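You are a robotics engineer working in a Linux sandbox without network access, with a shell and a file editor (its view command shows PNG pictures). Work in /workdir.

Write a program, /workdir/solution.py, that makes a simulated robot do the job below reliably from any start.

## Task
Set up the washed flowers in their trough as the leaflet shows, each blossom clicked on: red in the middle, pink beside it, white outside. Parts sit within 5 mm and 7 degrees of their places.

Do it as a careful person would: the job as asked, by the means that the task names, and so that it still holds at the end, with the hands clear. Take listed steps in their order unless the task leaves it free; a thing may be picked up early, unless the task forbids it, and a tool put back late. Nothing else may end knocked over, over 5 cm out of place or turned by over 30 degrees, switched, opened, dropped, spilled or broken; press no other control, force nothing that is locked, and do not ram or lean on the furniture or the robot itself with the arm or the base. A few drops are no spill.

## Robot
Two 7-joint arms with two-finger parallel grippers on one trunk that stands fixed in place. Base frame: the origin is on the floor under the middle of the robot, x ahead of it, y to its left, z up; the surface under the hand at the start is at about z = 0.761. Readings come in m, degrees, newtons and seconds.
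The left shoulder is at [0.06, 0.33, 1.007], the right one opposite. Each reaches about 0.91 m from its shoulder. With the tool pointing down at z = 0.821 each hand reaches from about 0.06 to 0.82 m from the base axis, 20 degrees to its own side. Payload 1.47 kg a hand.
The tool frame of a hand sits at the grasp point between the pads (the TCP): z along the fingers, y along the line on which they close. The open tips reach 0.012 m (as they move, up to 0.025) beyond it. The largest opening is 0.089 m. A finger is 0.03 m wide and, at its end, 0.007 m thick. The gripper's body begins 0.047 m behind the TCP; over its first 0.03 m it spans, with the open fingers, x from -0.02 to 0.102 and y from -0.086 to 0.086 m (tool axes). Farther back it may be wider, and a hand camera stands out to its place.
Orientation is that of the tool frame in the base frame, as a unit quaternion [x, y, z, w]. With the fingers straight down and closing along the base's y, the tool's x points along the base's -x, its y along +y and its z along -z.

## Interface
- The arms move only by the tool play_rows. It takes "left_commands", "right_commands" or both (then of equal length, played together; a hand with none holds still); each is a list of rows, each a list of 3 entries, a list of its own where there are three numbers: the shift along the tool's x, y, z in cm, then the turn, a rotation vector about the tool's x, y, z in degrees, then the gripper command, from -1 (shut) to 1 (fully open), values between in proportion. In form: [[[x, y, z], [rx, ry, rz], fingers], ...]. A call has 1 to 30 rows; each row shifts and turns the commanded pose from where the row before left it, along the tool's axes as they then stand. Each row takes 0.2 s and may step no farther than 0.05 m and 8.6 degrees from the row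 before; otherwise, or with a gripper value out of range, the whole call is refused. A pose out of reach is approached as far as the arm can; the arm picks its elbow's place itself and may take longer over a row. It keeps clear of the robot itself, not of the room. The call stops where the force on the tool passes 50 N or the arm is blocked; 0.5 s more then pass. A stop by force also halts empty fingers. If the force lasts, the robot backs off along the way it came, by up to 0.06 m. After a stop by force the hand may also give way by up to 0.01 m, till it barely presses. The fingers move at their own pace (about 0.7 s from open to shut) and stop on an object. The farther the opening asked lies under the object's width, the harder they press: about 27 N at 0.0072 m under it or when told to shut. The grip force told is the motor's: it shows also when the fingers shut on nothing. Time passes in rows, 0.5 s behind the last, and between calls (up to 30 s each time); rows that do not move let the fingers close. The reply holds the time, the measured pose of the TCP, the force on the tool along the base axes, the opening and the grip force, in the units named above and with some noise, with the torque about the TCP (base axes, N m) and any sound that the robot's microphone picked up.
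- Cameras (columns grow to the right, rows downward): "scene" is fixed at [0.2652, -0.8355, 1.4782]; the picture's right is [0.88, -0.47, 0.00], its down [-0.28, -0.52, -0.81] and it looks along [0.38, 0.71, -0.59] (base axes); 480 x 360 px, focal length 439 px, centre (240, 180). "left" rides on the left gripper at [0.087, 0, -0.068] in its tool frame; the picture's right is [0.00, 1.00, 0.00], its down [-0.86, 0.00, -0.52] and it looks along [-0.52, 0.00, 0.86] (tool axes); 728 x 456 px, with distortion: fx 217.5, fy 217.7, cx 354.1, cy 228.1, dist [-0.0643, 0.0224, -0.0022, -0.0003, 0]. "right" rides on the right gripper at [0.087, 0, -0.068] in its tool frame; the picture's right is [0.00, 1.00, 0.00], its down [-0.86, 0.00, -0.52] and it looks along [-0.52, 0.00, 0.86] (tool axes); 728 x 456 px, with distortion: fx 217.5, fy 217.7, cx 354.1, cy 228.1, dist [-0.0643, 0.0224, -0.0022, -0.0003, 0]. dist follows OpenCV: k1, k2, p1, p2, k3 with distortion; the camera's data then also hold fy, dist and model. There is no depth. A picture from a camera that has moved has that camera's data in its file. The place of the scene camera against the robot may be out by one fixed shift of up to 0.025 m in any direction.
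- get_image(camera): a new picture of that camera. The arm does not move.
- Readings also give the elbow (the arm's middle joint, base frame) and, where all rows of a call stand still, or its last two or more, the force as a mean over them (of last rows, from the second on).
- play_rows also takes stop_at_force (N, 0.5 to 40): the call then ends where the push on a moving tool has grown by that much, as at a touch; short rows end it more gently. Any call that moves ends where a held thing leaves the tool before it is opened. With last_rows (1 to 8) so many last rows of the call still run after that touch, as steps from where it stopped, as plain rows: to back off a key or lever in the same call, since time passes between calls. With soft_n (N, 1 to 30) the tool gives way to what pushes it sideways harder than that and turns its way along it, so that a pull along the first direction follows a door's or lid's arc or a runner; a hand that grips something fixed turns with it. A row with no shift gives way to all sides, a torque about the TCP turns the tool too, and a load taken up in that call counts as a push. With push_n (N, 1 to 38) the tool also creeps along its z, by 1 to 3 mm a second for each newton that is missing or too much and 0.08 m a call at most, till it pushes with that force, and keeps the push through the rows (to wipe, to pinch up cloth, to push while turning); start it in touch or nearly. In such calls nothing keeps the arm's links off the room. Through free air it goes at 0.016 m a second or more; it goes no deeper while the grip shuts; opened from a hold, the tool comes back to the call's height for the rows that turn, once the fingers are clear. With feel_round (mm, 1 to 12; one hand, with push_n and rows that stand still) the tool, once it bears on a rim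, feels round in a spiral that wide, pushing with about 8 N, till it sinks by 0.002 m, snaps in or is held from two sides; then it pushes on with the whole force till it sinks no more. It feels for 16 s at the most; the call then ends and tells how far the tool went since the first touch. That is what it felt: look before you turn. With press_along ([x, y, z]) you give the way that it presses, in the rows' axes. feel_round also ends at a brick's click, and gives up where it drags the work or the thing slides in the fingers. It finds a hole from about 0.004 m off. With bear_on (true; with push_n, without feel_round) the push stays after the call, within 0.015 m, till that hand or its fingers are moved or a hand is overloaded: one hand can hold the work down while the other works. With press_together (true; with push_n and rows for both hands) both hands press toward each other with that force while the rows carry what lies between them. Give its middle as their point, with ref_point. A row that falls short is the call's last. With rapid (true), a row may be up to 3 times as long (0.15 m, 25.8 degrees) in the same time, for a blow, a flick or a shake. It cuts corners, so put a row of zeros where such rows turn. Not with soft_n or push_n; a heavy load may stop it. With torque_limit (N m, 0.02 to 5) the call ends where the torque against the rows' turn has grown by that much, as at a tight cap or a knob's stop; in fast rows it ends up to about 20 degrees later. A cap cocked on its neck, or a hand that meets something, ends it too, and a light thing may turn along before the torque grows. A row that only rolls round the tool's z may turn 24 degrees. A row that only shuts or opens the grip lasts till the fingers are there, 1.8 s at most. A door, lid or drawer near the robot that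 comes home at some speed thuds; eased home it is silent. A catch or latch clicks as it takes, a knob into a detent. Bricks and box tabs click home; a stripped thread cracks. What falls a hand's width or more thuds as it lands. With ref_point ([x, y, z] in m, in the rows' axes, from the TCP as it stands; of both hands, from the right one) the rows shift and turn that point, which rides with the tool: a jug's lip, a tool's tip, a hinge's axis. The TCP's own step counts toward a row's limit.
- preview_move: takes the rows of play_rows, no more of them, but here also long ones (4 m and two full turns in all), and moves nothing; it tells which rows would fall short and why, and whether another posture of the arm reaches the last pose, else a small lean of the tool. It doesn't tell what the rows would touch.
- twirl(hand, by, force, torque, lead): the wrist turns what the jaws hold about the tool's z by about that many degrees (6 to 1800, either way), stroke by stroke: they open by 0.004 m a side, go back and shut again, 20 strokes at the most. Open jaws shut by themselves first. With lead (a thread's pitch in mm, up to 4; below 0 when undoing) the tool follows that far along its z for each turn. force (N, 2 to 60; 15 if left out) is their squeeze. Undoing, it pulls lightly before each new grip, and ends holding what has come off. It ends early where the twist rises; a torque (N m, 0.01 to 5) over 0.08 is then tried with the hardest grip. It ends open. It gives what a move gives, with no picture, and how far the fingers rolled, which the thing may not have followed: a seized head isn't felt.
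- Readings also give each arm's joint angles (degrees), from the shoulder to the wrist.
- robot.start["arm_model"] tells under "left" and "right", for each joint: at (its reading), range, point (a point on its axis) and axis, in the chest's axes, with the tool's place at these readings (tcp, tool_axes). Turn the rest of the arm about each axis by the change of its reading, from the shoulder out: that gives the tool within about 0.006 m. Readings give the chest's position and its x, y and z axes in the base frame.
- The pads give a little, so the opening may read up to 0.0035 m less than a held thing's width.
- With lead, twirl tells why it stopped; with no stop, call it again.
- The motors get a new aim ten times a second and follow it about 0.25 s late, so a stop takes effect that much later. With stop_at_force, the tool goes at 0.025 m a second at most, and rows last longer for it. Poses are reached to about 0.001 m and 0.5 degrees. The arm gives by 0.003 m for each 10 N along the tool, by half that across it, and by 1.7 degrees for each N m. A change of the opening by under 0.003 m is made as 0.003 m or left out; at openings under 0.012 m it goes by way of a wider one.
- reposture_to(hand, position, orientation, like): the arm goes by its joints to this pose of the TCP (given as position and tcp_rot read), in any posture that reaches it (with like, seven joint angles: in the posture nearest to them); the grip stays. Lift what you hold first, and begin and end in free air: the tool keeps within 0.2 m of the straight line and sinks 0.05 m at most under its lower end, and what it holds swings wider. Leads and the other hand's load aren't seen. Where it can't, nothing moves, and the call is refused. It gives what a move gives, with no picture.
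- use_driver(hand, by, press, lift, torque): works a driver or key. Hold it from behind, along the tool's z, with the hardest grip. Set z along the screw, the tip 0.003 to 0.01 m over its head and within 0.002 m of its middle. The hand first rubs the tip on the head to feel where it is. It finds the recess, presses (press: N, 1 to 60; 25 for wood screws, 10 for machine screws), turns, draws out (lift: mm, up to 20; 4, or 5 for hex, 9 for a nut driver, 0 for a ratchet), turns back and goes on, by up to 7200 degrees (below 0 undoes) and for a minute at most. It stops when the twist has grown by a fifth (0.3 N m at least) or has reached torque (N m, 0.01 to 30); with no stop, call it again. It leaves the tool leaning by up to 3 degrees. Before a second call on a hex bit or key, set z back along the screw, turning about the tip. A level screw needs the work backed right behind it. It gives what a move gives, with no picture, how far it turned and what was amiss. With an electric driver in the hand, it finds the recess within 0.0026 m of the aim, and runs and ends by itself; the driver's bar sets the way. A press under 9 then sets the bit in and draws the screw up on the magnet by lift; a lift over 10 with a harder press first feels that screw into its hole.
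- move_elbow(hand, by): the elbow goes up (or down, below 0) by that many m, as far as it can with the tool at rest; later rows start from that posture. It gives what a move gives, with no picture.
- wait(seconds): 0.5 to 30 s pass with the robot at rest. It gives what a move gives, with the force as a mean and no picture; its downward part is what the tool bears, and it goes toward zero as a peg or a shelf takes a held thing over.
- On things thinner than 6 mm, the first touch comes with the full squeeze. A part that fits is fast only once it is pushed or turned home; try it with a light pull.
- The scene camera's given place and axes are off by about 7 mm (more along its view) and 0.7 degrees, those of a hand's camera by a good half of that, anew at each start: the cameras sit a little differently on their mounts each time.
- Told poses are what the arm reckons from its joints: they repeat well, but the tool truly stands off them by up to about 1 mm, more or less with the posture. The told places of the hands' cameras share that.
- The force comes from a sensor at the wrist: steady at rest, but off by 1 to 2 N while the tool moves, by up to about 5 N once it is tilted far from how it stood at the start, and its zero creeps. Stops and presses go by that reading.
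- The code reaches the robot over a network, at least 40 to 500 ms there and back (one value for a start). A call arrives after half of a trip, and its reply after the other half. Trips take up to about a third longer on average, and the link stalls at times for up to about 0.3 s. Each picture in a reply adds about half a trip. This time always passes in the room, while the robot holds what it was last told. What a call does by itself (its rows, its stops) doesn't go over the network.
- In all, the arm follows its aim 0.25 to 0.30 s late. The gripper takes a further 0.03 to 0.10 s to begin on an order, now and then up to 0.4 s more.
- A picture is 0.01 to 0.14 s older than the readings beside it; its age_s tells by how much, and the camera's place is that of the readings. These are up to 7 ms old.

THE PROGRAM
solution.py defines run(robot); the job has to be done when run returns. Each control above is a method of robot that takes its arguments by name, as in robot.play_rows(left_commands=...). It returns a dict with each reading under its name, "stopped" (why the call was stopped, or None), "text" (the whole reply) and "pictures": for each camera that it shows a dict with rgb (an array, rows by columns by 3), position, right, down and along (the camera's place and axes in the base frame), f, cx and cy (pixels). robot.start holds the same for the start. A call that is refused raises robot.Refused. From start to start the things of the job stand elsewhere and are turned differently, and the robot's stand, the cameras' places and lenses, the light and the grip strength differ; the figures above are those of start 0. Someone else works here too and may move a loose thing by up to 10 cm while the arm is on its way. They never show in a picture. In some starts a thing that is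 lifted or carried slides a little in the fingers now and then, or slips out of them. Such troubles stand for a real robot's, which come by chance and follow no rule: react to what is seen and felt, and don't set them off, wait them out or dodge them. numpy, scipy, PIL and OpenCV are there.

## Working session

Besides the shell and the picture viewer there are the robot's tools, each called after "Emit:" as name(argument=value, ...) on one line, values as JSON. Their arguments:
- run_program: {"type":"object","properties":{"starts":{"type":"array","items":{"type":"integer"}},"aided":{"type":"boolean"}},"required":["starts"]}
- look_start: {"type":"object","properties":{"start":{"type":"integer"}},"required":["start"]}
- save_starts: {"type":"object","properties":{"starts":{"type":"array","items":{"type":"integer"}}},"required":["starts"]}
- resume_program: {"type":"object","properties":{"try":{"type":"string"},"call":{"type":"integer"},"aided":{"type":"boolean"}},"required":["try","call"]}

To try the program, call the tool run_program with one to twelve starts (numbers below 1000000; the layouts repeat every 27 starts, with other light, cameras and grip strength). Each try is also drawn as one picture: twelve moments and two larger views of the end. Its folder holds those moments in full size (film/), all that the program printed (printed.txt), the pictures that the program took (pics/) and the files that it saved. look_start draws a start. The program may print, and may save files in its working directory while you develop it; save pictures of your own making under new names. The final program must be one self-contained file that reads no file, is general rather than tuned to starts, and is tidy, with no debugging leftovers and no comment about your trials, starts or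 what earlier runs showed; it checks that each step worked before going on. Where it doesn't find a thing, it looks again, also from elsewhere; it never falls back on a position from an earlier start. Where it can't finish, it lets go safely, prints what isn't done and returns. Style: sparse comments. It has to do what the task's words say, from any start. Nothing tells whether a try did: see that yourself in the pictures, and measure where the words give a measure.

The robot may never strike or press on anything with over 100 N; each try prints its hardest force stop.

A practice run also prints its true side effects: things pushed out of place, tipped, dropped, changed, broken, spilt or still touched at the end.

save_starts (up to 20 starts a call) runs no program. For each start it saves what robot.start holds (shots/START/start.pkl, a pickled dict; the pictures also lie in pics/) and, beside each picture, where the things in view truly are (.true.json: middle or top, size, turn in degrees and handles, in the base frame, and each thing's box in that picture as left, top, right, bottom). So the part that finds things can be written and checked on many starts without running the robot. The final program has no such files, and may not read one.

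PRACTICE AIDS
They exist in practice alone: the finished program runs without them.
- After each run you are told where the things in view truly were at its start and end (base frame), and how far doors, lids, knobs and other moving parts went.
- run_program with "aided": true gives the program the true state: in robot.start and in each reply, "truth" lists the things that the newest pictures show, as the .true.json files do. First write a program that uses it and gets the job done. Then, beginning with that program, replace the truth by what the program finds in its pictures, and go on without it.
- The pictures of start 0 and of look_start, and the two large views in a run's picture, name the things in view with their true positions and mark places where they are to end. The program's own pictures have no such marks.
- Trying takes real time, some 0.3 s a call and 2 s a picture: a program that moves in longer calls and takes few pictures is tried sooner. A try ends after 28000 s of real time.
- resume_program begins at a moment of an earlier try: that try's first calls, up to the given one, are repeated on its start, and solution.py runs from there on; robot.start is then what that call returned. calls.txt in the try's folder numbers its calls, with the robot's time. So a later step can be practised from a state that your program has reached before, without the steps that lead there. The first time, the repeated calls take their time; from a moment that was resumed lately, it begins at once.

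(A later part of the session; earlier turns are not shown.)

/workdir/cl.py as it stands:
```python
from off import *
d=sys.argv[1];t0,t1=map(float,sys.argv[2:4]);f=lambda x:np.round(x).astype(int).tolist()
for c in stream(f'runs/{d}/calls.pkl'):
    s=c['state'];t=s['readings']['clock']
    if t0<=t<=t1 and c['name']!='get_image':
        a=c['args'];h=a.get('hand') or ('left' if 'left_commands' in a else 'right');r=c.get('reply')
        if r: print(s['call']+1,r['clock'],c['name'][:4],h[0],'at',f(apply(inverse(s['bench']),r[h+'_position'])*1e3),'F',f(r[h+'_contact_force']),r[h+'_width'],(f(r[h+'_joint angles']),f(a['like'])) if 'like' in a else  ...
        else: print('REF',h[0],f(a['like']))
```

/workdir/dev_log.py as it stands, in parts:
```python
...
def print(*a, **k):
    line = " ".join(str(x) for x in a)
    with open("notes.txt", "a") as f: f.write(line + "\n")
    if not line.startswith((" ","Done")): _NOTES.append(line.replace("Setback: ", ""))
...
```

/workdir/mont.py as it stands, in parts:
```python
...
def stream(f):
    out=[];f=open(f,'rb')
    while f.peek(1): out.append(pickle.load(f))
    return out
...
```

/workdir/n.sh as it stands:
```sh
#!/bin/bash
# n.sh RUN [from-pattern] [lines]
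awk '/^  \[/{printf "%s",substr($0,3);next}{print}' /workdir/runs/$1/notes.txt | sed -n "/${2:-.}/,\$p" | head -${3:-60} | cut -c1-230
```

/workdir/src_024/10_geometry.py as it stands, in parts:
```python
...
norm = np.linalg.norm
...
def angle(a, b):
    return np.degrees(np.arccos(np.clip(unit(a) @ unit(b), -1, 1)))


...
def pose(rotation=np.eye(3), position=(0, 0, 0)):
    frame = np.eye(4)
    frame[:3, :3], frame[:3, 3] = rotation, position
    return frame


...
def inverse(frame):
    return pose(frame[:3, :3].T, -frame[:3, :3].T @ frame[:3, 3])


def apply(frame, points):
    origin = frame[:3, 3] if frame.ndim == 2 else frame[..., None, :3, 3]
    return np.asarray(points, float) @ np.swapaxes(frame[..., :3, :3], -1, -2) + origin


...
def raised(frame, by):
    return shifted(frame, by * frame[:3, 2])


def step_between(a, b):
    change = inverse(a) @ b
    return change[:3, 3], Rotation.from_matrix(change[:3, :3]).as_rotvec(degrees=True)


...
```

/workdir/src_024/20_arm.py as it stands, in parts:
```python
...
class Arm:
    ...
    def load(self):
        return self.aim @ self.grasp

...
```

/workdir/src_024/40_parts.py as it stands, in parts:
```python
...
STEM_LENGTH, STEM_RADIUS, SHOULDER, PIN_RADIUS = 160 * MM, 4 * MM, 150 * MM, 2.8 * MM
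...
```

```bash
cd /workdir && rm -rf runs/025_* runs/026_* runs/027_*; cat src/*.py dev_log.py > solution.py
```

```text
(no output)
```

Emit:
run_program(starts=[211,212,214,215,217,218], aided=true)

```text
start 211: the program ran to its end; ended at 1369 s after 563 calls; force stops 0; side effects: none; picture: runs/028_start211/film.png
truly, at the start (base frame, m): stem holder middle [0.496, -0.05, 0.802], turned 103.0 degrees; leafy stem middle [0.551, 0.169, 0.777], turned -67.0 degrees; leafy stem middle [0.46, 0.152, 0.772], turned 124.0 degrees; leafy stem middle [0.656, 0.146, 0.775], turned -58.0 degrees; leafy stem middle [0.562, 0.098, 0.777], turned -39.0 degrees; leafy stem middle [0.466, 0.292, 0.774], turned 57.0 degrees; white blossom middle [0.668, -0.264, 0.783], turned -86.0 degrees; pink blossom middle [0.601, -0.235, 0.783], turned -16.0 degrees; red blossom middle [0.701, -0.37, 0.783], turned 149.0 degrees; pink blossom middle [0.662, -0.185, 0.783], turned -86.0 degrees; white blossom middle [0.506, -0.298, 0.783], turned -118.0 degrees; flower board middle [0.585, -0.02, 0.775], turned -86.0 degrees; flower trough middle [0.645, -0.015, 0.786], turned -86.0 degrees
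truly, at the end (base frame, m): stem holder middle [0.644, -0.016, 0.808], turned 94.0 degrees; leafy stem middle [0.648, -0.06, 0.875], turned 55.0 degrees; leafy stem middle [0.642, 0.029, 0.875], turned 64.0 degrees; leafy stem middle [0.65, -0.101, 0.861], turned -23.0 degrees; leafy stem middle [0.638, 0.07, 0.861], turned 65.0 degrees; leafy stem middle [0.645, -0.016, 0.886], turned 96.0 degrees; pink blossom middle [0.641, 0.049, 0.962], turned -40.0 degrees; red blossom middle [0.645, -0.016, 0.975], turned -176.0 degrees; pink blossom middle [0.65, -0.08, 0.962], turned -82.0 degrees; white blossom middle [0.653, -0.138, 0.943], turned -129.0 degrees
the blossom does not click on. The flowers are set up.
real 1599 cpu 129 views 136 MB 260

start 212: the program ran to its end; ended at 1020 s after 437 calls; force stops 0; side effects: none; picture: runs/028_start212/film.png
truly, at the start (base frame, m): stem holder middle [0.467, -0.033, 0.811], turned -115.0 degrees; leafy stem middle [0.48, 0.352, 0.79], turned -18.0 degrees; leafy stem middle [0.484, 0.139, 0.786], turned 114.0 degrees; leafy stem middle [0.588, 0.199, 0.785], turned 97.0 degrees; leafy stem middle [0.41, 0.254, 0.783], turned 122.0 degrees; leafy stem middle [0.447, 0.36, 0.786], turned -98.0 degrees; white blossom middle [0.586, -0.264, 0.792], turned 21.0 degrees; pink blossom middle [0.506, -0.177, 0.792], turned -87.0 degrees; red blossom middle [0.657, -0.358, 0.782], turned 106.0 degrees; pink blossom middle [0.607, -0.101, 0.792], turned -126.0 degrees; white blossom middle [0.501, -0.301, 0.792], turned -107.0 degrees; flower board middle [0.52, 0.034, 0.784], turned -87.0 degrees; flower trough middle [0.58, 0.037, 0.796], turned -87.0 degrees
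truly, at the end (base frame, m): stem holder middle [0.581, 0.038, 0.817], turned -87.0 degrees; leafy stem middle [0.581, 0.038, 0.895], turned -33.0 degrees; leafy stem middle [0.578, 0.082, 0.884], turned 120.0 degrees; leafy stem middle [0.583, -0.007, 0.884], turned 55.0 degrees; leafy stem middle [0.585, -0.048, 0.871], turned -62.0 degrees; leafy stem middle [0.576, 0.123, 0.871], turned 110.0 degrees; white blossom middle [0.588, -0.085, 0.952], turned 11.0 degrees; pink blossom middle [0.576, 0.102, 0.971], turned -84.0 degrees; red blossom middle [0.581, 0.038, 0.984], turned -171.0 degrees; pink blossom middle [0.585, -0.027, 0.971], turned -144.0 degrees; white blossom middle [0.575, 0.16, 0.952], turned 1.0 degrees; flower board middle [0.52, 0.034, 0.784], turned -87.0 degrees
truly, parts that move: trigger turns from 0 (shut) to 22 (open) degrees: -0 at the start, -0 to -0 on the way, -0 at the end
the holder is not where it was seen. The flowers are set up.
real 1206 cpu 104 views 116 MB 267

start 214: the program ran to its end; ended at 886 s after 383 calls; force stops 0; side effects: none; picture: runs/028_start214/film.png
truly, at the start (base frame, m): stem holder middle [0.41, 0.015, 0.801], turned 85.0 degrees; leafy stem middle [0.386, 0.276, 0.775], turned 30.0 degrees; leafy stem middle [0.492, -0.018, 0.776], turned 2.0 degrees; leafy stem middle [0.46, 0.325, 0.775], turned 137.0 degrees; leafy stem middle [0.396, 0.166, 0.774], turned 42.0 degrees; leafy stem middle [0.509, 0.178, 0.776], turned -12.0 degrees; white blossom middle [0.582, -0.266, 0.782], turned -86.0 degrees; pink blossom middle [0.444, -0.239, 0.782], turned 129.0 degrees; red blossom middle [0.53, -0.39, 0.782], turned 63.0 degrees; pink blossom middle [0.578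, -0.168, 0.782], turned -120.0 degrees; white blossom middle [0.412, -0.318, 0.782], turned 84.0 degrees; flower board middle [0.501, -0.02, 0.774], turned -86.0 degrees; flower trough middle [0.561, -0.017, 0.786], turned -86.0 degrees; flower leaflet middle [0.833, -0.367, 0.888], turned -86.0 degrees
truly, at the end (base frame, m): stem holder middle [0.562, -0.015, 0.807], turned 94.0 degrees; leafy stem middle [0.564, -0.059, 0.874], turned 87.0 degrees; leafy stem middle [0.562, -0.014, 0.885], turned 112.0 degrees; leafy stem middle [0.559, 0.03, 0.874], turned 65.0 degrees; leafy stem middle [0.555, 0.071, 0.861], turned 54.0 degrees; leafy stem middle [0.568, -0.1, 0.861], turned 27.0 degrees; white blossom middle [0.552, 0.107, 0.942], turned -133.0 degrees; pink blossom middle [0.558, 0.05, 0.961], turned 49.0 degrees; red blossom middle [0.562, -0.014, 0.974], turned 105.0 degrees; pink blossom middle [0.565, -0.079, 0.961], turned -116.0 degrees; white blossom middle [0.57, -0.137, 0.942], turned 86.0 degrees; tall wardrobe door middle [0.513, 0.838, 1.016], turned to 0.0 degrees (shut 0.0, open 100.0)
truly, parts that move: tall wardrobe door turns from 0 (shut) to 100 (open) degrees: 0 at the start, 0 to 0 on the way, 0 at the end
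The flowers are set up.
real 1007 cpu 80 views 95 MB 257

start 215: the program ran to its end; ended at 1155 s after 449 calls; force stops 0; side effects: none; picture: runs/028_start215/film.png
truly, at the start (base frame, m): stem holder middle [0.45, -0.1, 0.808], turned -107.0 degrees; leafy stem middle [0.443, 0.251, 0.783], turned 130.0 degrees; leafy stem middle [0.45, 0.08, 0.783], turned 140.0 degrees; leafy stem middle [0.632, 0.102, 0.78], turned -76.0 degrees; leafy stem middle [0.589, 0.287, 0.85], turned 130.0 degrees; leafy stem middle [0.408, 0.133, 0.778], turned -78.0 degrees; white blossom middle [0.638, -0.335, 0.789], turned 66.0 degrees; pink blossom middle [0.429, -0.285, 0.789], turned 131.0 degrees; red blossom middle [0.599, -0.417, 0.789], turned -170.0 degrees; pink blossom middle [0.549, -0.24, 0.789], turned 108.0 degrees; white blossom middle [0.522, -0.386, 0.789], turned -50.0 degrees; flower trough middle [0.589, -0.063, 0.793], turned -87.0 degrees; flower board middle [0.529, -0.066, 0.781], turned -87.0 degrees; flower leaflet middle [0.869, -0.407, 0.895], turned -85.0 degrees
truly, at the end (base frame, m): stem holder middle [0.587, -0.064, 0.814], turned -87.0 degrees; leafy stem middle [0.585, -0.02, 0.882], turned 97.0 degrees; leafy stem middle [0.59, -0.108, 0.882], turned -80.0 degrees; leafy stem middle [0.592, -0.15, 0.868], turned 48.0 degrees; leafy stem middle [0.587, -0.064, 0.892], turned 92.0 degrees; leafy stem middle [0.583, 0.022, 0.868], turned -23.0 degrees; white blossom middle [0.593, -0.186, 0.949], turned -40.0 degrees; pink blossom middle [0.592, -0.128, 0.968], turned 145.0 degrees; red blossom middle [0.587, -0.064, 0.982], turned -117.0 degrees; pink blossom middle [0.584, 0.0, 0.968], turned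 63.0 degrees; white blossom middle [0.582, 0.058, 0.949], turned -129.0 degrees; tall wardrobe door middle [0.55, 0.793, 1.023], turned to 0.0 degrees (shut 0.0, open 100.0)
truly, parts that move: tall wardrobe door turns from 0 (shut) to 100 (open) degrees: 0 at the start, 0 to 0 on the way, 0 at the end
the stem slipped out of the fingers. The flowers are set up.
real 1271 cpu 91 views 121 MB 260

start 217: the program ran to its end; ended at 1224 s after 467 calls; force stops 0; side effects: none; picture: runs/028_start217/film.png
truly, at the start (base frame, m): stem holder middle [0.44, 0.22, 0.814], turned 121.0 degrees; leafy stem middle [0.498, 0.442, 0.789], turned 9.0 degrees; leafy stem middle [0.364, 0.403, 0.788], turned 150.0 degrees; leafy stem middle [0.434, 0.068, 0.789], turned -35.0 degrees; leafy stem middle [0.397, 0.484, 0.789], turned 100.0 degrees; leafy stem middle [0.57, 0.27, 0.796], turned -126.0 degrees; white blossom middle [0.497, -0.122, 0.795], turned 122.0 degrees; pink blossom middle [0.393, -0.046, 0.795], turned 136.0 degrees; red blossom middle [0.55, -0.221, 0.795], turned -2.0 degrees; pink blossom middle [0.524, -0.016, 0.795], turned -87.0 degrees; white blossom middle [0.428, -0.152, 0.795], turned 18.0 degrees; flower board middle [0.496, 0.128, 0.787], turned -83.0 degrees; flower trough middle [0.556, 0.135, 0.799], turned -83.0 degrees
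truly, at the end (base frame, m): stem holder middle [0.556, 0.136, 0.82], turned 96.0 degrees; leafy stem middle [0.561, 0.092, 0.887], turned 89.0 degrees; leafy stem middle [0.566, 0.05, 0.874], turned 32.0 degrees; leafy stem middle [0.551, 0.18, 0.887], turned 126.0 degrees; leafy stem middle [0.546, 0.221, 0.874], turned 128.0 degrees; leafy stem middle [0.556, 0.136, 0.898], turned 128.0 degrees; white blossom middle [0.572, 0.015, 0.955], turned 114.0 degrees; pink blossom middle [0.548, 0.2, 0.974], turned -171.0 degrees; red blossom middle [0.556, 0.136, 0.987], turned -106.0 degrees; pink blossom middle [0.562, 0.071, 0.974], turned -41.0 degrees; flower board middle [0.496, 0.128, 0.787], turned -83.0 degrees; flower trough middle [0.556, 0.135, 0.799], turned -83.0 degrees
the holder is not where it was seen. The flowers are set up.
real 1371 cpu 123 views 122 MB 260

start 218: the program ran to its end; ended at 1463 s after 634 calls; force stops 0; side effects: none; picture: runs/028_start218/film.png
truly, at the start (base frame, m): stem holder middle [0.436, -0.087, 0.804], turned -74.0 degrees; leafy stem middle [0.501, 0.125, 0.778], turned -96.0 degrees; leafy stem middle [0.587, 0.165, 0.778], turned -164.0 degrees; leafy stem middle [0.483, 0.388, 0.77], turned -79.0 degrees; leafy stem middle [0.484, 0.083, 0.778], turned 55.0 degrees; leafy stem middle [0.494, 0.171, 0.778], turned 44.0 degrees; white blossom middle [0.653, -0.235, 0.785], turned 43.0 degrees; pink blossom middle [0.44, -0.245, 0.785], turned -92.0 degrees; red blossom middle [0.592, -0.339, 0.785], turned -88.0 degrees; pink blossom middle [0.585, -0.153, 0.785], turned 47.0 degrees; white blossom middle [0.518, -0.258, 0.785], turned -97.0 degrees; flower board middle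 [0.535, -0.013, 0.777], turned -88.0 degrees; flower trough middle [0.595, -0.011, 0.788], turned -88.0 degrees
truly, at the end (base frame, m): stem holder middle [0.596, -0.013, 0.81], turned -88.0 degrees; leafy stem middle [0.594, 0.032, 0.877], turned 100.0 degrees; leafy stem middle [0.599, -0.099, 0.863], turned -53.0 degrees; leafy stem middle [0.594, 0.073, 0.863], turned -1.0 degrees; leafy stem middle [0.597, -0.057, 0.877], turned 62.0 degrees; leafy stem middle [0.596, -0.012, 0.888], turned 86.0 degrees; white blossom middle [0.6, -0.135, 0.944], turned 28.0 degrees; pink blossom middle [0.593, 0.052, 0.964], turned 175.0 degrees; red blossom middle [0.596, -0.012, 0.977], turned -166.0 degrees; pink blossom middle [0.597, -0.078, 0.964], turned 25.0 degrees; white blossom middle [0.593, 0.109, 0.944], turned -4.0 degrees
the fingers did not get hold of the stem. x3 the red blossom is no longer under the hand. The flowers are set up.
real 1556 cpu 167 views 175 MB 258
```

```bash
cd /workdir; ./n.sh 028_start211 "outer right stem" 70 | cut -c1-200
```

```text
Done: outer right stem.
  choose red blossom [29.5 -358.9 1.5 29.5 -358.9 28.5] right  [2.9 0.6 0.6] call 284
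[79r 638][80r 645]  fit67 socket [0.8 -1.3 0.5 -0.0 -0.0 -0.0] 0.77 79,80
[81r 653]  took right red blossom 0.034 tilt 15 tip [2.6 0.0 17.3] call 295
[82l 678][83l 689]  fit68 socket [1.2 -0.4 1.1 1.8 -3.3 0.0] 0.79 82,83
  fit69 pin [-1.9 1.9 -0.9 -0.0 -0.0 0.0] 0.96 82,83
  stop r 694.1 touch  0.0444
  lower 12.2
[84l 714][85l 723]  fit70 socket [-2.3 0.3 -0.1 1.1 -0.6 -0.0] 0.85 84,85
  fit71 pin [0.0 2.8 -0.6 -0.0 -0.0 -0.0] 0.77 84,85
  stop r 729.3 touch snap 0.0444
  lower 1.9
Done: middle red blossom.
  choose pink blossom [-62.5 -215.4 3.1 -62.5 -215.4 30.1] right  [3.1 0.5 0.5] call 321
[86r 748][87r 752]  fit72 socket [-0.6 0.3 1.1 0.0 0.0 -0.0] 0.88 86,87
[88r 760]  took right pink blossom 0.0332 tilt 28 tip [4.7 0.0 18.2] call 336
[89l 777][90l 787]  fit73 socket [-0.2 0.1 -0.4 -0.9 -2.8 -0.0] 0.76 89,90
  fit74 pin [-1.1 0.5 -0.7 -0.0 -0.0 0.0] 0.79 89,90
  stop r 792.3 touch  0.0444
  lower 9.6
  stop r 796.7 sank snap 0.0444
Done: inner left pink blossom.
  choose pink blossom [3.5 -168.7 0.5 3.5 -168.7 27.5] right  [2.3 1.2 0.1] call 350
[91r 810][92r 822]  fit75 socket [-0.9 2.5 0.9 0.0 -0.0 0.0] 0.73 91,92
[93r 833]  took right pink blossom 0.0449 tilt 15 tip [2.6 0.0 17.3] call 366
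[94l 847][95l 856]  fit76 socket [0.1 0.3 0.5 -0.4 -2.9 -0.0] 0.89 94,95
  fit77 pin [-1.9 0.5 0.0 -0.0 -0.0 -0.0] 0.77 94,95
  stop r 861.8 touch  0.0449
  lower 5.5
  stop r 864.5 touch snap 0.0449
  lower 3.7 12
Done: inner right pink blossom.
  choose white blossom [4.6 -246.4 2.1 4.6 -246.4 29.1] right  [3.4 0.4 0.4] call 378
[96r 877][97r 881]  fit78 socket [1.1 -1.8 1.4 0.0 0.0 -0.0] 0.77 96,97
[98r 894]  took right white blossom 0.0452 tilt 40 tip [6.4 0.0 19.3] call 391
[99l 920][100l 929]  fit79 socket [0.5 1.7 -0.4 0.0 0.4 0.0] 0.91 99,100
  fit80 pin [-4.2 -0.2 0.1 0.0 -0.0 -0.0] 0.79 99,100
  stop r 933.7 touch  0.0452
  lower 11.8
[101l 962][102l 965]  fit81 socket [-0.4 0.3 0.8 -1.3 0.1 -0.0] 0.96 101,102
  fit82 pin [-2.8 -0.5 -0.5 0.0 -0.0 -0.0] 0.89 101,102
[103l 970]  fit83 socket [-0.4 0.2 0.7 -0.7 0.6 0.0] 0.97 101,102,103
  fit84 pin [-3.0 -0.6 -0.4 -0.0 -0.0 -0.0] 0.84 101,102,103
  stop r 973.9 touch  0.0449
  lower 12.5
[104l 996][105l 1000]  fit85 socket [0.4 0.1 -0.9 1.2 4.6 -0.0] 0.98 104,105
  fit86 pin [-2.2 -0.4 -1.1 0.0 -0.0 -0.0] 0.96 104,105
[106l 1005]  fit87 socket [0.3 0.1 -0.8 1.2 4.7 0.0] 0.96 104,105,106
  fit88 pin [-2.3 -0.7 -0.9 0.0 -0.0 -0.0] 0.96 104,105,106
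[107l 1018]  fit89 socket [0.6 0.0 -0.7 0.8 3.7 0.0] 0.86 104,105,106,107
  fit90 pin [-2.7 -1.0 -1.0 -0.0 -0.0 -0.0] 0.90 104,105,106,107
  stop r 1021.9 touch  0.0449
  lower 12.4
Setback: the blossom does not click on.
[108l 1078][109l 1083][110l 1087][111l 1089][112l 1091][113l 1097][114l 1099][115r 1111][116r 1116][117r 1118][118r 1125][119r 1127][120r 1131][121r 1135]  stock w2 w4
  choose white blossom [-112.3 5.1 -1.0 -112.3 5.1 26.0] left  [2.1 0.5 0.4] call 480
[122l 1148][123l 1161]  fit104 socket [-3.5 -4.3 -1.2 -0.0 0.0 -0.0] 0.72 122,123
[124l 1168]  took left white blossom 0.034 tilt 15 tip [2.6 0.0 17.3] call 493
[125r 1187][126r 1197]  fit105 socket [0.6 -0.1 0.2 2.2 1.7 -0.0] 0.89 125,126
  fit106 pin [-2.2 2.2 -0.5 -0.0 -0.0 0.0] 0.77 125,126
  stop l 1202.0 touch  0.0452
  lower 11.3
[127r 1231][128r 1243]  fit107 socket [-0.3 0.4 -0.6 0.5 -1.6 -0.0] 0.79 127,128
  fit108 pin [-2.3 1.8 -0.7 -0.0 -0.0 0.0] 0.77 127,128
  stop l 1248.2 touch  0.0452
  lower 2.0
  stop l 1250.3 None snap 0.0452
  lower 0.5 12
Done: outer left white blossom.
  choose white blossom [-161.4 -270.0 -0.1 -161.4 -270.0 26.9] right  [2.2 0.6 0.6] call 518
```

```bash
cd /workdir && ./n.sh 028_start212 "choose" 14| cut -c1-200; echo; ./n.sh 028_start217 "choose" 14| cut -c1-200; echo; grep -n -B9 "did not get hold" runs/028_start218/notes.txt | grep -v "^\S*  \[" | cut -c1-200; cat fv.py
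```

```text
  choose holder [-115.5 -64.0 -0.1 -115.8 -64.0 26.9] right  [1.8 0.3 0.5] call 49
[20r 88][21r 93]  fit22 holder [-3.5 -0.8 1.8 -0.4 -1.8 -1.6] 0.14 20x,21x
[22r 106]  fit23 holder [-9.6 -4.3 -1.4 0.1 -1.8 1.2] 0.18 20x,21x,22x
Setback: the holder is not where it was seen.
[23l 112][24l 114][25l 116][26l 118][27l 121][28l 127][29l 129][30r 141][31r 143][32r 147][33r 150][34r 154][35r 156][36r 159][37r 162]  stock h2 s1 s1 s0 s1 s1 p2 w1 w2 p4 r5
  choose holder [-102.1 -127.1 -0.6 -102.1 -127.2 26.4] right  [1.7 0.3 0.5] call 95
[38r 174][39r 178]  fit47 holder [0.3 -0.1 -0.0 0.2 -0.1 0.3] 0.81 38,39
[40r 180]  fit48 holder [-0.0 -0.1 -0.4 -0.3 0.1 0.1] 0.87 40
  took right holder 0.0152 tilt 0 tip [0.0 0.0 55.0] call 105
[41r 191][42l 203]  fit49 holder [-0.2 -0.7 1.4 -0.1 -0.0 -0.6] 0.84 41,42
  fit50 trough [-0.2 0.4 0.1 -0.0 0.0 0.2] 0.96 41,42
  lower -0.4
  lower 1.0 5
[43l 235][44r 235]  fit51 holder [-0.7 -0.8 -0.9 0.6 0.3 0.3] 0.86 43,44

  choose holder [-105.8 98.6 -0.4 -105.9 98.3 26.6] left  [1.8 0.3 0.4] call 49
[20l 104][21l 109]  fit20 holder [1.4 -2.9 1.6 -0.5 0.2 0.8] 0.06 20x,21x
[22l 112]  fit21 holder [12.0 -1.2 1.9 -1.7 1.0 -1.5] 0.06 20x,21x,22x
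Setback: the holder is not where it was seen.
[23l 125][24l 128][25l 131][26l 133][27l 136][28l 143][29l 147][30r 159][31r 163][32r 166][33r 169][34r 179][35r 181][36r 184][37r 187]  stock h1 s1 s1 s2 s5 s3 r3 w2 p20 p2 w2
  choose holder [-97.1 181.4 -0.3 -97.2 181.0 26.7] left  [1.9 0.6 0.4] call 94
[38l 202][39l 208]  fit43 holder [-0.1 -0.3 -0.1 -0.5 0.6 0.2] 0.70 38,39
[40l 211]  fit44 holder [0.1 -0.2 -0.2 -0.0 -0.3 -0.1] 0.72 40
  took left holder 0.0152 tilt 0 tip [0.0 0.0 55.0] call 105
[41l 224][42r 231]  fit45 holder [0.3 -0.4 0.9 -0.0 0.7 -0.5] 0.79 41,42
  fit46 trough [0.2 0.3 0.3 -0.0 -0.0 0.1] 0.85 41,42
  lower 0.5
  stop l 259.3 touch  0.0152
  lower 1.3 5

112-  fit48 planted [0.4 0.9 1.0 0.0 -0.2 0.0] 0.84 56,57
113-Done: outer left stem.
114-  choose stem [-21.8 252.1 2.2 17.3 98.4 23.3] left  [27.0 24.1 1.3] call 190
117-  fit49 stem [-0.7 -0.6 -1.3 0.7 -0.3 -0.0] 0.77 58,59
119-  fit50 stem [1.0 0.1 0.3 0.7 -0.5 0.0] 0.77 60
120-  stop l 441.7 touch  0.0176
121:Setback: the fingers did not get hold of the stem.
--
141-  fit66 stem [0.5 0.1 -1.3 -1.0 -0.2 0.0] 0.75 76,77
142-  choose stem [-21.9 254.4 2.2 15.5 100.2 22.2] right  [27.0 23.9 1.5] call 247
145-  fit67 stem [-0.6 -1.2 0.7 2.0 -0.5 -0.0] 0.81 78,79
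147-  fit68 stem [0.1 0.4 0.9 -0.4 0.2 0.0] 0.74 80
148-  stop r 591.3 touch  0.0176
149:Setback: the fingers did not get hold of the stem.
--
165-  stock s1 p5 r2 w6 p4 w5
166-  choose stem [-23.0 254.5 3.5 16.3 100.3 19.8] left ASIDE [8.2 6.5 0.5] call 302
169-  fit83 stem [0.4 1.7 0.9 -0.5 -0.9 -0.0] 0.85 96,97
171-  fit84 stem [-0.6 -0.2 0.8 -0.0 0.1 -0.0] 0.94 98
172:Setback: the fingers did not get hold of the stem.
from off import *
# fv.py RUN fit[,fit] fit[,fit] ...
d=sys.argv[1];F=pickle.load(open(f'runs/{d}/fits.pkl','rb'));G=[[F[int(i)] for i in a.split(',')] for a in sys.argv[2:]]
V=views(d,only={i for g in G for f in g for i in f['views']});ims=[]
O=dict(socket=(socket_outline,8,.04),pin=(pin_outline,160,.04),foot=(partial(foot_outline,top=45),10,.06),holder=(holder_outline,40,.11),stem=(stem_outline,80,.11),planted=(planted_outline,100,.08),trough=(trough_outline,40,.12))
for g in G:
    for i in g[0]['views']:
        v=V[i];o,h,r=O[g[0]['name']];c=along(g[0]['frame'],h);w=int(min(440,2*r*230/max(.05,apply(inverse(v.frame),c)[2])))
        im,dr=around(v,c,w,w,300/w)
        for f,col in zip(g,[(0,0,255),(255,255,0)]):
            e=O[f['name']][0](f['frame'],v)
            if len(e): dr(e[:,0],col)
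        ims.append(lab(im,f"{i}{v.arm.side[0]} "+''.join('o' if i in f['good'] else 'x' for f in g)))
grid(ims,min(5,len(ims)))
```

```bash
cd /workdir && python fv.py 028_start211 68,69 79,80 89,90 105,106 && python cl.py 028_start211 925 1045
```

```text
401 929.0 play l at [-97, 103, 161] F [-1, -1, 0] 0.0184   
403 930.0 play r at [-5, 132, 226] F [1, 0, 0] 0.0452   
404 931.2 play r at [-5, 128, 216] F [0, 0, 0] 0.0452   
405 933.7 play r at [-5, 125, 210] F [0, 0, 1] 0.0452  stopped in row 9 (right hand): the force on the tool changed 
406 951.1 play r at [-7, 125, 209] F [0, 2, 7] 0.0452   
407 952.5 play r at [-4, 126, 213] F [0, 0, 0] 0.0452   
408 959.9 play l at [-94, 140, 159] F [-1, -1, 0] 0.0184   
409 961.5 play l at [-96, 144, 158] F [-1, -1, 0] 0.0184   
411 964.9 play l at [-125, 104, 195] F [-1, -1, -1] 0.0184   
413 969.5 play l at [-80, 73, 137] F [0, -2, 0] 0.0184   
415 970.6 play r at [-4, 127, 215] F [0, 0, 0] 0.0449   
416 971.4 play r at [-3, 127, 215] F [0, 0, 0] 0.0449   
417 973.9 play r at [-4, 125, 210] F [0, 0, 1] 0.0449  stopped in row 10 (right hand): the force on the tool change 
418 991.3 play r at [-5, 125, 209] F [0, 3, 8] 0.0449   
419 992.8 play r at [-3, 125, 213] F [0, 0, 0] 0.0449   
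420 996.4 play l at [-93, 98, 139] F [-1, -1, 0] 0.0184   
422 1000.3 play l at [-101, 43, 158] F [0, -1, 0] 0.0184   
424 1004.9 play l at [-93, 91, 151] F [-1, -2, 0] 0.0184   
426 1012.8 play l at [-291, 245, 25] F [0, 0, -1] 0.0184   
427 1017.6 play l at [4, 228, 169] F [-1, -1, 0] 0.0184   
429 1018.6 play r at [-4, 125, 215] F [0, 0, 0] 0.0449   
430 1019.4 play r at [-4, 125, 215] F [0, 0, 0] 0.0449   
431 1021.9 play r at [-4, 123, 209] F [0, 0, 1] 0.0449  stopped in row 9 (right hand): the force on the tool changed 
432 1039.3 play r at [-4, 122, 209] F [0, 3, 7] 0.0449   
433 1040.7 play r at [-4, 124, 213] F [1, 0, -1] 0.0449   
434 1048.0 play r at [-104, 56, 179] F [1, 0, 0] 0.0449   
```

View /workdir/v/a.png

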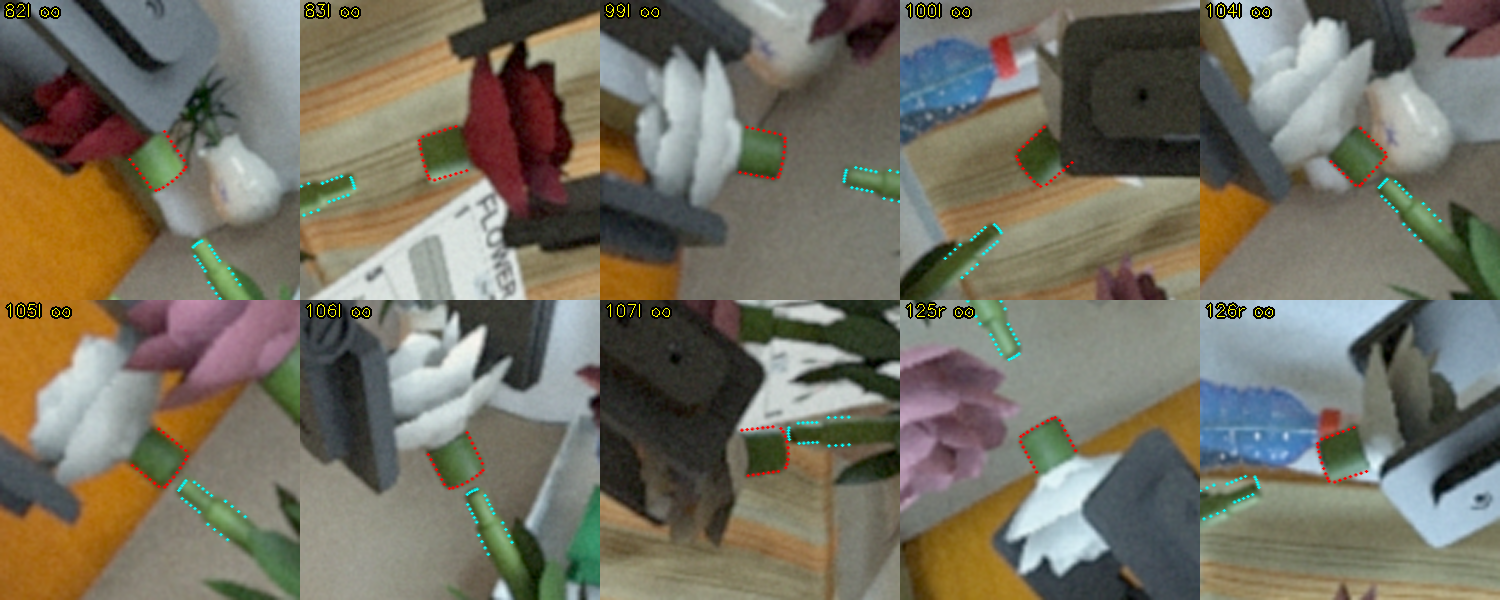

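```bash
cd /workdir && cat > t38.py <<'EOF'
import glob,re,sys
for d in sorted(glob.glob('runs/02[038]_*/notes.txt')+glob.glob('runs/029_*/notes.txt')+glob.glob('runs/03*/notes.txt')):
    if len(sys.argv)>1 and not d[5:].startswith(tuple(sys.argv[1:])): continue
    out=[];on=False
    for l in open(d):
        if l.startswith('  took'):
            on='blossom' in l
            if on: w=l.split();out.append(f"| {w[1][0]}{w[6]}")
        elif on and l.startswith('  lower') and len(l.split())==2: out.append(l.split()[1])
        elif on and 'sank' in l: out.append('S')
        elif on and l.startswith('Setback'): out.append('X');on=False
        elif l.startswith('Done'): on=False
    print(d[5:17],' '.join(out))
EOF
python t38.py; python - <<'EOF'
import sys;sys.path.insert(0,'/workdir')
from mont import stream
for c in stream('/workdir/runs/028_start211/calls.pkl'):
    if c['state']['call']+1 in (404,405,406,407):
        r=c['reply'];print(c['state']['call']+1,r['right_position'],c['state']['arms']['right']['aim'][:3,3].round(4),[l for l in r['text'].split('\n') if not l.startswith(('left_','right_','clock','chest'))])
EOF
```

```text
020_start137 | r0 4.0 | r15 1.4 | r28 4.6 | r28 1.3 | r0 2.5
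020_start146 | r28 3.7 | l15 2.1 | r28 2.7 | l28 1.9 | r15 4.9
020_start155 | r0 4.7 | r15 11.4 4.0 | r0 4.6 | r28 11.4 4.2 | r0 5.1
020_start157 | r15 2.8 | r28 2.5 | r15 4.6 | r40 2.1 | r0 4.2
020_start159 | r15 4.0 | r28 1.2 | r15 3.5 | l15 2.2 | r0 5.6
020_start160 | r0 2.7 | r15 1.6 | r28 4.8 | r28 3.0 | r0 4.8
020_start163 | r15 2.5 | l0 2.7 | l15 5.3 | l0 2.7 | r0 6.1 S
020_start165 | r15 2.5 | l0 2.4 | r0 5.4 | r40 2.3 | r0 4.5
020_start166 | r135 | r52 | r15 3.7 | r40 2.5 | r15 3.9 | l40 1.7 | r0 2.0
020_start167 | r28 2.8 | l15 3.6 | r28 2.8 | l28 1.2 | r0 3.3
020_start168 | r15 3.4 | r40 X | l0 2.2 | r120 | r52 | r0 3.5 | l15 2.7 | r0 3.5
020_start178 | r15 2.6 | r28 2.3 | r0 4.4 | r40 2.5 | r0 3.0
023_start189 | r0 4.0 | r15 -0.1 | r0 5.7 | r28 2.6 | r0 1.7
023_start196 | r15 4.9 | l0 4.0 | l15 4.1 | l0 1.5 | r0 6.2 S
023_start197 | r15 5.5 | r28 4.5 X | l0 3.8 | r0 3.6 | l28 2.0 | l120 | l80 | l28 | r0 15.4 S X | r52 4.4
023_start198 | r0 4.5 | r15 2.2 | r28 3.6 | r28 2.6 | r0 4.4
023_start199 | r15 3.9 | r28 1.8 | r28 2.8 | r40 2.3 | r15 2.0
023_start201 | r15 13.6 4.5 | l15 2.6 | r0 4.3 | l28 2.3 | r0 5.3
023_start202 | r15 4.1 | l0 3.9 | r0 4.5 | l15 1.4 | r0 3.4
023_start203 | r0 | r135 | l52 X | l28 0.4 | l15 2.5 | r15 4.5 | l0 2.8 | r15 4.4
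023_start204 | r15 4.4 | r28 2.4 | r28 3.6 | r40 3.3 | r0 3.7
023_start206 | r0 1.7 | r15 2.3 | r0 2.9 | r28 2.6 | r0 3.5
023_start207 | r28 4.5 | r40 2.3 | r15 4.4 | r52 9.6 S | r15 2.7
023_start208 | r15 2.4 | r28 3.5 | r15 2.0 | r40 3.9 | r15 6.6 S
028_start211 | r15 12.2 1.9 | r28 9.6 S | r15 5.5 | r40 11.8 12.5 12.4 X | l15 11.3 2.0 | r0 3.7
028_start212 | r52 3.2 | l15 12.3 2.1 | r28 2.7 | l28 3.1 | r0 4.5
028_start214 | r0 2.4 | r15 2.2 | r28 3.1 | r28 2.1 | r0 3.3
028_start215 | r0 3.8 | r15 3.4 | r0 3.1 | r28 2.6 | r0 6.6 S
028_start217 | r15 4.1 | l0 2.4 | l15 4.8 | l0 3.8 | r0 6.5 S
028_start218 | r120 | r40 | r28 4.5 | r15 1.6 | r28 2.8 | l15 1.7 | r0 2.8
404 [0.6299, 0.1121, 0.9799] [0.6302 0.1117 0.9799] ["right joints allow a turn about the tool's z of: [30.0, -350.0]"]
405 [0.6303, 0.1091, 0.9742] [0.6311 0.1028 0.9588] ["right joints allow a turn about the tool's z of: [30.0, -350.0]", "stopped in row 9 (right hand): the force on the tool changed by as much as was asked; the commanded pose now lies on the row's line, as far along as the tool got"]
406 [0.6287, 0.1083, 0.9735] [0.6303 0.1091 0.9742] ["right joints allow a turn about the tool's z of: [30.0, -350.0]", 'the right tool went since the first touch: [-0.0011, -0.0005, -0.0006]']
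407 [0.6311, 0.1103, 0.9774] [0.63   0.1141 0.9854] ["right joints allow a turn about the tool's z of: [30.0, -350.0]"]
```

```bash
cd /workdir && cat > t39.py <<'EOF'
from off import *
d='028_start211'
F=pickle.load(open(f'runs/{d}/fits.pkl','rb'));C={c['state']['call']+1:c for c in stream(f'runs/{d}/calls.pkl') if 'reply' in c}
L=stream(f'runs/{d}/log2.pkl')
def fr(r,s): return pose(Rotation.from_quat(r[s+'_tcp_rot']).as_matrix(),r[s+'_position'])
for a,s in ((68,'right'),(70,'right'),(73,'right'),(76,'right'),(79,'right'),(83,'right'),(89,'right'),(105,'left'),(107,'left')):
    e=L[F[a]['views'][-1]];n=e['extra']['call'];T=fr(e['readings'],s);G=inverse(T)@F[a]['frame'];seat=raised(F[a+1]['frame'],SHOULDER)
    print(a,'views',[ (apply(inverse(seat),(pose(np.column_stack([L[i]['pic'][k] for k in('right','down','along')]),L[i]['pic']['position']))[:3,3])*1e3).round() for i in F[a]['views']])
    print('   ',step_between(seat,F[a]['frame'])[0]*1e3,*[(step_between(seat,fr(C[k]['reply'],s)@G)[0]*1e3) for k in range(n+1,n+4)],'tilt',angle((fr(C[n+2]['reply'],s)@G)[:3,2],seat[:3,2]).round(1))
EOF
python t39.py
```

```text
68 views [array([-115., -112.,   67.]), array([-149.,   73.,   40.])]
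    [ 3.58 -2.42 32.03] [-0.22  0.02 32.26] [ 0.07 -0.21 17.95] [ 0.12 -0.22 11.27] tilt 0.2
70 views [array([-151.,   72.,   39.]), array([-156.,  -66.,   38.])]
    [-5.24 -1.14 15.48] [ 0.26 -0.28 17.5 ] [ 0.08 -0.19 17.9 ] [0.51 1.06 1.5 ] tilt 0.3
73 views [array([-139.,  -93.,   45.]), array([-151.,   66.,   54.])]
    [ 1.23 -0.21 30.34] [ 0.33  0.02 31.03] [-0.1   0.31 18.26] [-0.3  -0.25  9.53] tilt 0.3
76 views [array([-134.,   95.,   48.]), array([-137.,  -88.,   58.])]
    [ 2.15  0.11 30.48] [-0.13 -0.22 30.11] [ 0.26 -0.09 17.8 ] [1.33 0.82 4.53] tilt 0.0
79 views [array([-142., -125.,   59.]), array([-143.,   62.,   64.])]
    [ 6.84  4.17 28.46] [ 4.3   2.45 27.78] [ 4.26  3.02 16.87] [ 4.69  2.68 10.51] tilt 1.2
83 views [array([-148.,  -62.,   39.]), array([-144., -125.,   59.]), array([ -81., -136.,  -24.])]
    [ 3.11  2.35 15.08] [ 3.73  3.03 17.31] [ 3.76  2.86 17.33] [ 3.86  3.56 11.19] tilt 1.1
89 views [array([-134.,  -91.,   28.]), array([-102., -167.,    5.]), array([-135.,  -74.,   65.]), array([-100.,  115.,   88.])]
    [ 3.54  2.08 14.3 ] [ 4.05  2.91 16.91] [ 3.98  2.87 16.88] [ 4.19  4.03 11.3 ] tilt 1.0
105 views [array([ -72., -153.,   36.]), array([-160.,   25.,   52.])]
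    [ 2.56 -2.32 30.78] [-0.04 -0.8  30.47] [ 0.12 -0.33 17.95] [ 0.86  0.1  10.58] tilt 0.0
107 views [array([ -71., -152.,   35.]), array([-147.,   57.,   66.])]
    [-1.89  0.3  17.19] [-0.01 -0.03 17.83] [-0.21 -0.19 17.97] [0.77 0.57 2.31] tilt 0.6
```

```bash
cd /workdir && cat > t40.py <<'EOF'
from off import *
import os
S={'play_rows':[],'reposture_to':[]};big=[]
for d in sorted(os.listdir('runs')):
    if not d.startswith(tuple(sys.argv[1:])): continue
    for c in stream(f'runs/{d}/calls.pkl'):
        if c['name']=='get_image' or 'reply' not in c or c['reply']['stopped'] or 'push_n' in c['args']: continue
        a=c['args'];h=a.get('hand') or ('left' if 'left_commands' in a else 'right');r=c['reply']
        if norm(r[h+'_contact_force'])>4: continue
        fr=pose(Rotation.from_quat(r[h+'_tcp_rot']).as_matrix(),r[h+'_position'])
        aim=c['state']['arms'][h]['aim'] if c['name']=='play_rows' else pose(Rotation.from_quat(a['orientation']).as_matrix(),a['position'])
        s,t=step_between(fr,aim);S[c['name']].append((norm(s)*1e3,norm(t)))
        if norm(s)>0.0025 or norm(t)>1.5: big.append((d[9:],c['state']['call']+1,c['name'][:4],h[0],round(norm(s)*1e3,1),round(norm(t),1),[l[:90] for l in r['text'].split('\n') if not l.startswith(('left','right','clock','chest'))]))
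for k,v in S.items(): print(k,len(v),np.percentile(v,[50,90,97,99,99.7],axis=0).T)
print(len(big))
last=None
for b in big:
    if not(last and last[0]==b[0] and b[1]-last[1]<6 and last[3]==b[3]): print(*b)
    last=b
EOF
python t40.py 028 023 | head -70
```

```text
play_rows 4836 [[0.87 1.85 2.49 3.09 4.16]
 [0.24 0.43 0.59 0.73 0.97]]
reposture_to 1395 [[0.58 1.03 1.34 1.65 2.04]
 [0.22 0.34 0.39 0.44 0.52]]
145
189 406 play r 2.5 0.3 []
196 141 play l 2.9 0.5 []
197 84 play l 3.9 0.6 []
197 273 play l 2.6 0.2 []
197 345 play r 21.5 0.4 []
198 298 play r 2.7 0.7 []
198 357 play r 2.8 0.6 []
199 69 play r 2.5 0.2 []
199 240 play l 3.0 0.5 []
199 292 play l 2.6 0.2 []
199 311 play r 2.8 0.3 []
201 147 play l 2.6 0.4 []
201 366 play r 2.7 0.2 []
201 386 play r 7.5 1.2 []
201 484 play r 2.6 0.3 []
201 491 play r 3.4 0.5 []
201 501 play r 2.9 0.3 []
202 112 play l 2.6 0.5 []
202 119 play l 2.5 0.3 []
202 144 play l 2.6 0.4 []
202 181 play l 2.8 0.3 []
202 290 play r 3.0 0.4 []
203 147 play l 2.6 0.2 []
204 204 play l 2.8 0.1 []
204 217 play l 2.9 0.3 []
204 225 play l 2.6 0.3 []
204 315 play r 4.2 0.5 []
204 375 play r 3.1 0.9 []
206 280 play r 2.5 0.7 []
206 324 play r 2.9 0.4 []
208 73 play r 2.5 0.2 []
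208 152 play l 2.5 0.5 []
208 189 play l 2.8 0.1 []
208 201 play l 3.0 0.5 []
208 304 play r 2.5 0.6 []
208 310 play r 2.9 0.7 []
208 313 play l 2.8 0.3 []
208 390 play r 3.2 0.5 []
211 51 repo r 2.6 0.2 []
211 147 play l 2.6 0.3 []
211 207 play r 2.7 0.3 []
211 311 play r 8.2 1.2 []
211 380 play r 2.9 1.1 []
211 407 play r 9.0 0.6 []
211 419 play r 8.3 0.7 []
211 433 play r 8.5 1.5 []
211 505 play l 6.7 1.0 []
212 323 play l 6.9 1.2 []
214 88 play l 2.6 0.4 []
214 208 play r 2.5 0.7 []
214 325 play r 2.6 0.3 []
215 105 play l 2.9 0.4 []
215 159 play l 3.6 0.3 []
215 286 play r 2.9 0.1 []
215 302 play r 2.5 0.3 []
215 387 play r 2.8 0.1 []
217 117 play l 2.6 0.4 []
217 127 play l 2.7 0.3 []
217 262 play l 2.7 0.4 []
217 342 play l 2.8 0.4 []
217 353 play l 2.5 0.5 []
218 134 play l 2.6 0.4 []
218 313 play l 4.2 0.3 []
218 458 play r 2.9 0.3 []
```

```bash
cd /workdir && cat > t41.py <<'EOF'
from off import *
d='028_start211'
C=[c for c in stream(f'runs/{d}/calls.pkl')]
def fr(r,s): return pose(Rotation.from_quat(r[s+'_tcp_rot']).as_matrix(),r[s+'_position'])
for c in C:
    s=c['state'];n=s['call']+1
    if 386<=n<=405:
        A=s['arms']['right'];seat=raised(s['planted'][3],SHOULDER)
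        print(n,c['name'][:4],[k for k in c['args'] if 'comm' in k] or c['args'].get('hand'),c.get('refused','')[:100],'aim-frame',step_between(fr(s['readings'],'right'),A['aim'])[0]*1e3,'load',step_between(seat,A['aim']@A['grasp'])[0]*1e3 if A['held'] else '')
EOF
python t41.py
```

```text
386 play ['right_commands']  aim-frame [ 8.07 10.53 37.45] load 
387 play ['right_commands']  aim-frame [-1.72 -1.08  3.03] load 
388 get_ None  aim-frame [-1.61 -1.22  2.94] load 
389 play ['right_commands']  aim-frame [-2.67 -1.46 52.93] load 
390 play ['right_commands']  aim-frame [0. 0. 0.] load 
391 play ['right_commands']  aim-frame [-44.6    1.39 -53.17] load [   4.09 -295.61 -230.46]
392 play ['right_commands']  aim-frame [-298.56  144.6   -16.94] load [  70.91 -145.91   57.42]
393 repo right  aim-frame [-0.88  1.81  2.46] load [  70.91 -145.91   57.42]
394 play ['right_commands']  aim-frame [13.26 77.93 98.93] load [ 3.93  2.77 28.88]
395 repo left  aim-frame [ 0.2  -0.75 -0.11] load [ 3.93  2.77 28.88]
396 play ['left_commands']  aim-frame [ 0.15 -0.45  0.06] load [ 3.93  2.77 28.88]
397 repo left  aim-frame [ 0.12 -0.47 -0.04] load [ 3.93  2.77 28.88]
398 play ['left_commands']  aim-frame [ 0.06 -0.34 -0.04] load [ 3.93  2.77 28.88]
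399 get_ None  aim-frame [ 0.15 -0.45  0.06] load [ 3.93  2.77 28.88]
400 play ['left_commands']  aim-frame [ 0.15 -0.45  0.06] load [ 3.93  2.77 28.88]
401 play ['left_commands']  aim-frame [ 0.15 -0.45  0.06] load [ 3.93  2.77 28.88]
402 get_ None  aim-frame [ 0.12 -0.54  0.09] load [ 3.93  2.77 28.88]
403 play ['right_commands']  aim-frame [ 2.46  1.29 -1.69] load [-0.23  2.59 28.48]
404 play ['right_commands']  aim-frame [ 6.92 -0.11  8.6 ] load [-0.07  2.77 16.96]
405 play ['right_commands']  aim-frame [14.76 -0.54 17.8 ] load [ 0.26  3.14 -6.04]
```

```bash
cd /workdir && cat > t42.py <<'EOF'
from off import *
import os
def fr(r,s): return pose(Rotation.from_quat(r[s+'_tcp_rot']).as_matrix(),r[s+'_position'])
R=[];Q=[]
for d in sorted(os.listdir('runs')):
    if not d.startswith(tuple(sys.argv[1:])): continue
    C=stream(f'runs/{d}/calls.pkl')
    for p,c in zip(C,C[1:]):
        a=c['args']
        if c['name']=='play_rows' and p['name']=='get_image' and 'reply' in c and not c['reply']['stopped'] and a.get('stop_at_force') in(7,5):
            h='left' if 'left_commands' in a else 'right'
            b=p['state']['arms'][h]['aim'][:3,3]-p['state']['readings'][h+'_position']
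            e=c['state']['arms'][h]['aim'][:3,3]-c['reply'][h+'_position']
            (R if a['stop_at_force']==7 else Q).append([norm(b),norm(e),norm(e-b),norm(e-b/2)])
for r in R,Q: print(len(r));print(np.percentile(np.array(r)*1e3,[50,90,97,100],axis=0).T)
EOF
python t42.py 028 023 020
```

```text
397
[[0.8  1.82 2.49 3.57]
 [0.95 1.95 2.91 4.22]
 [0.81 1.27 1.49 2.72]
 [0.8  1.39 1.78 2.78]]
433
[[0.76 1.63 2.02 2.94]
 [0.85 1.72 2.15 3.44]
 [0.62 1.05 1.34 1.8 ]
 [0.66 1.15 1.44 2.21]]
```

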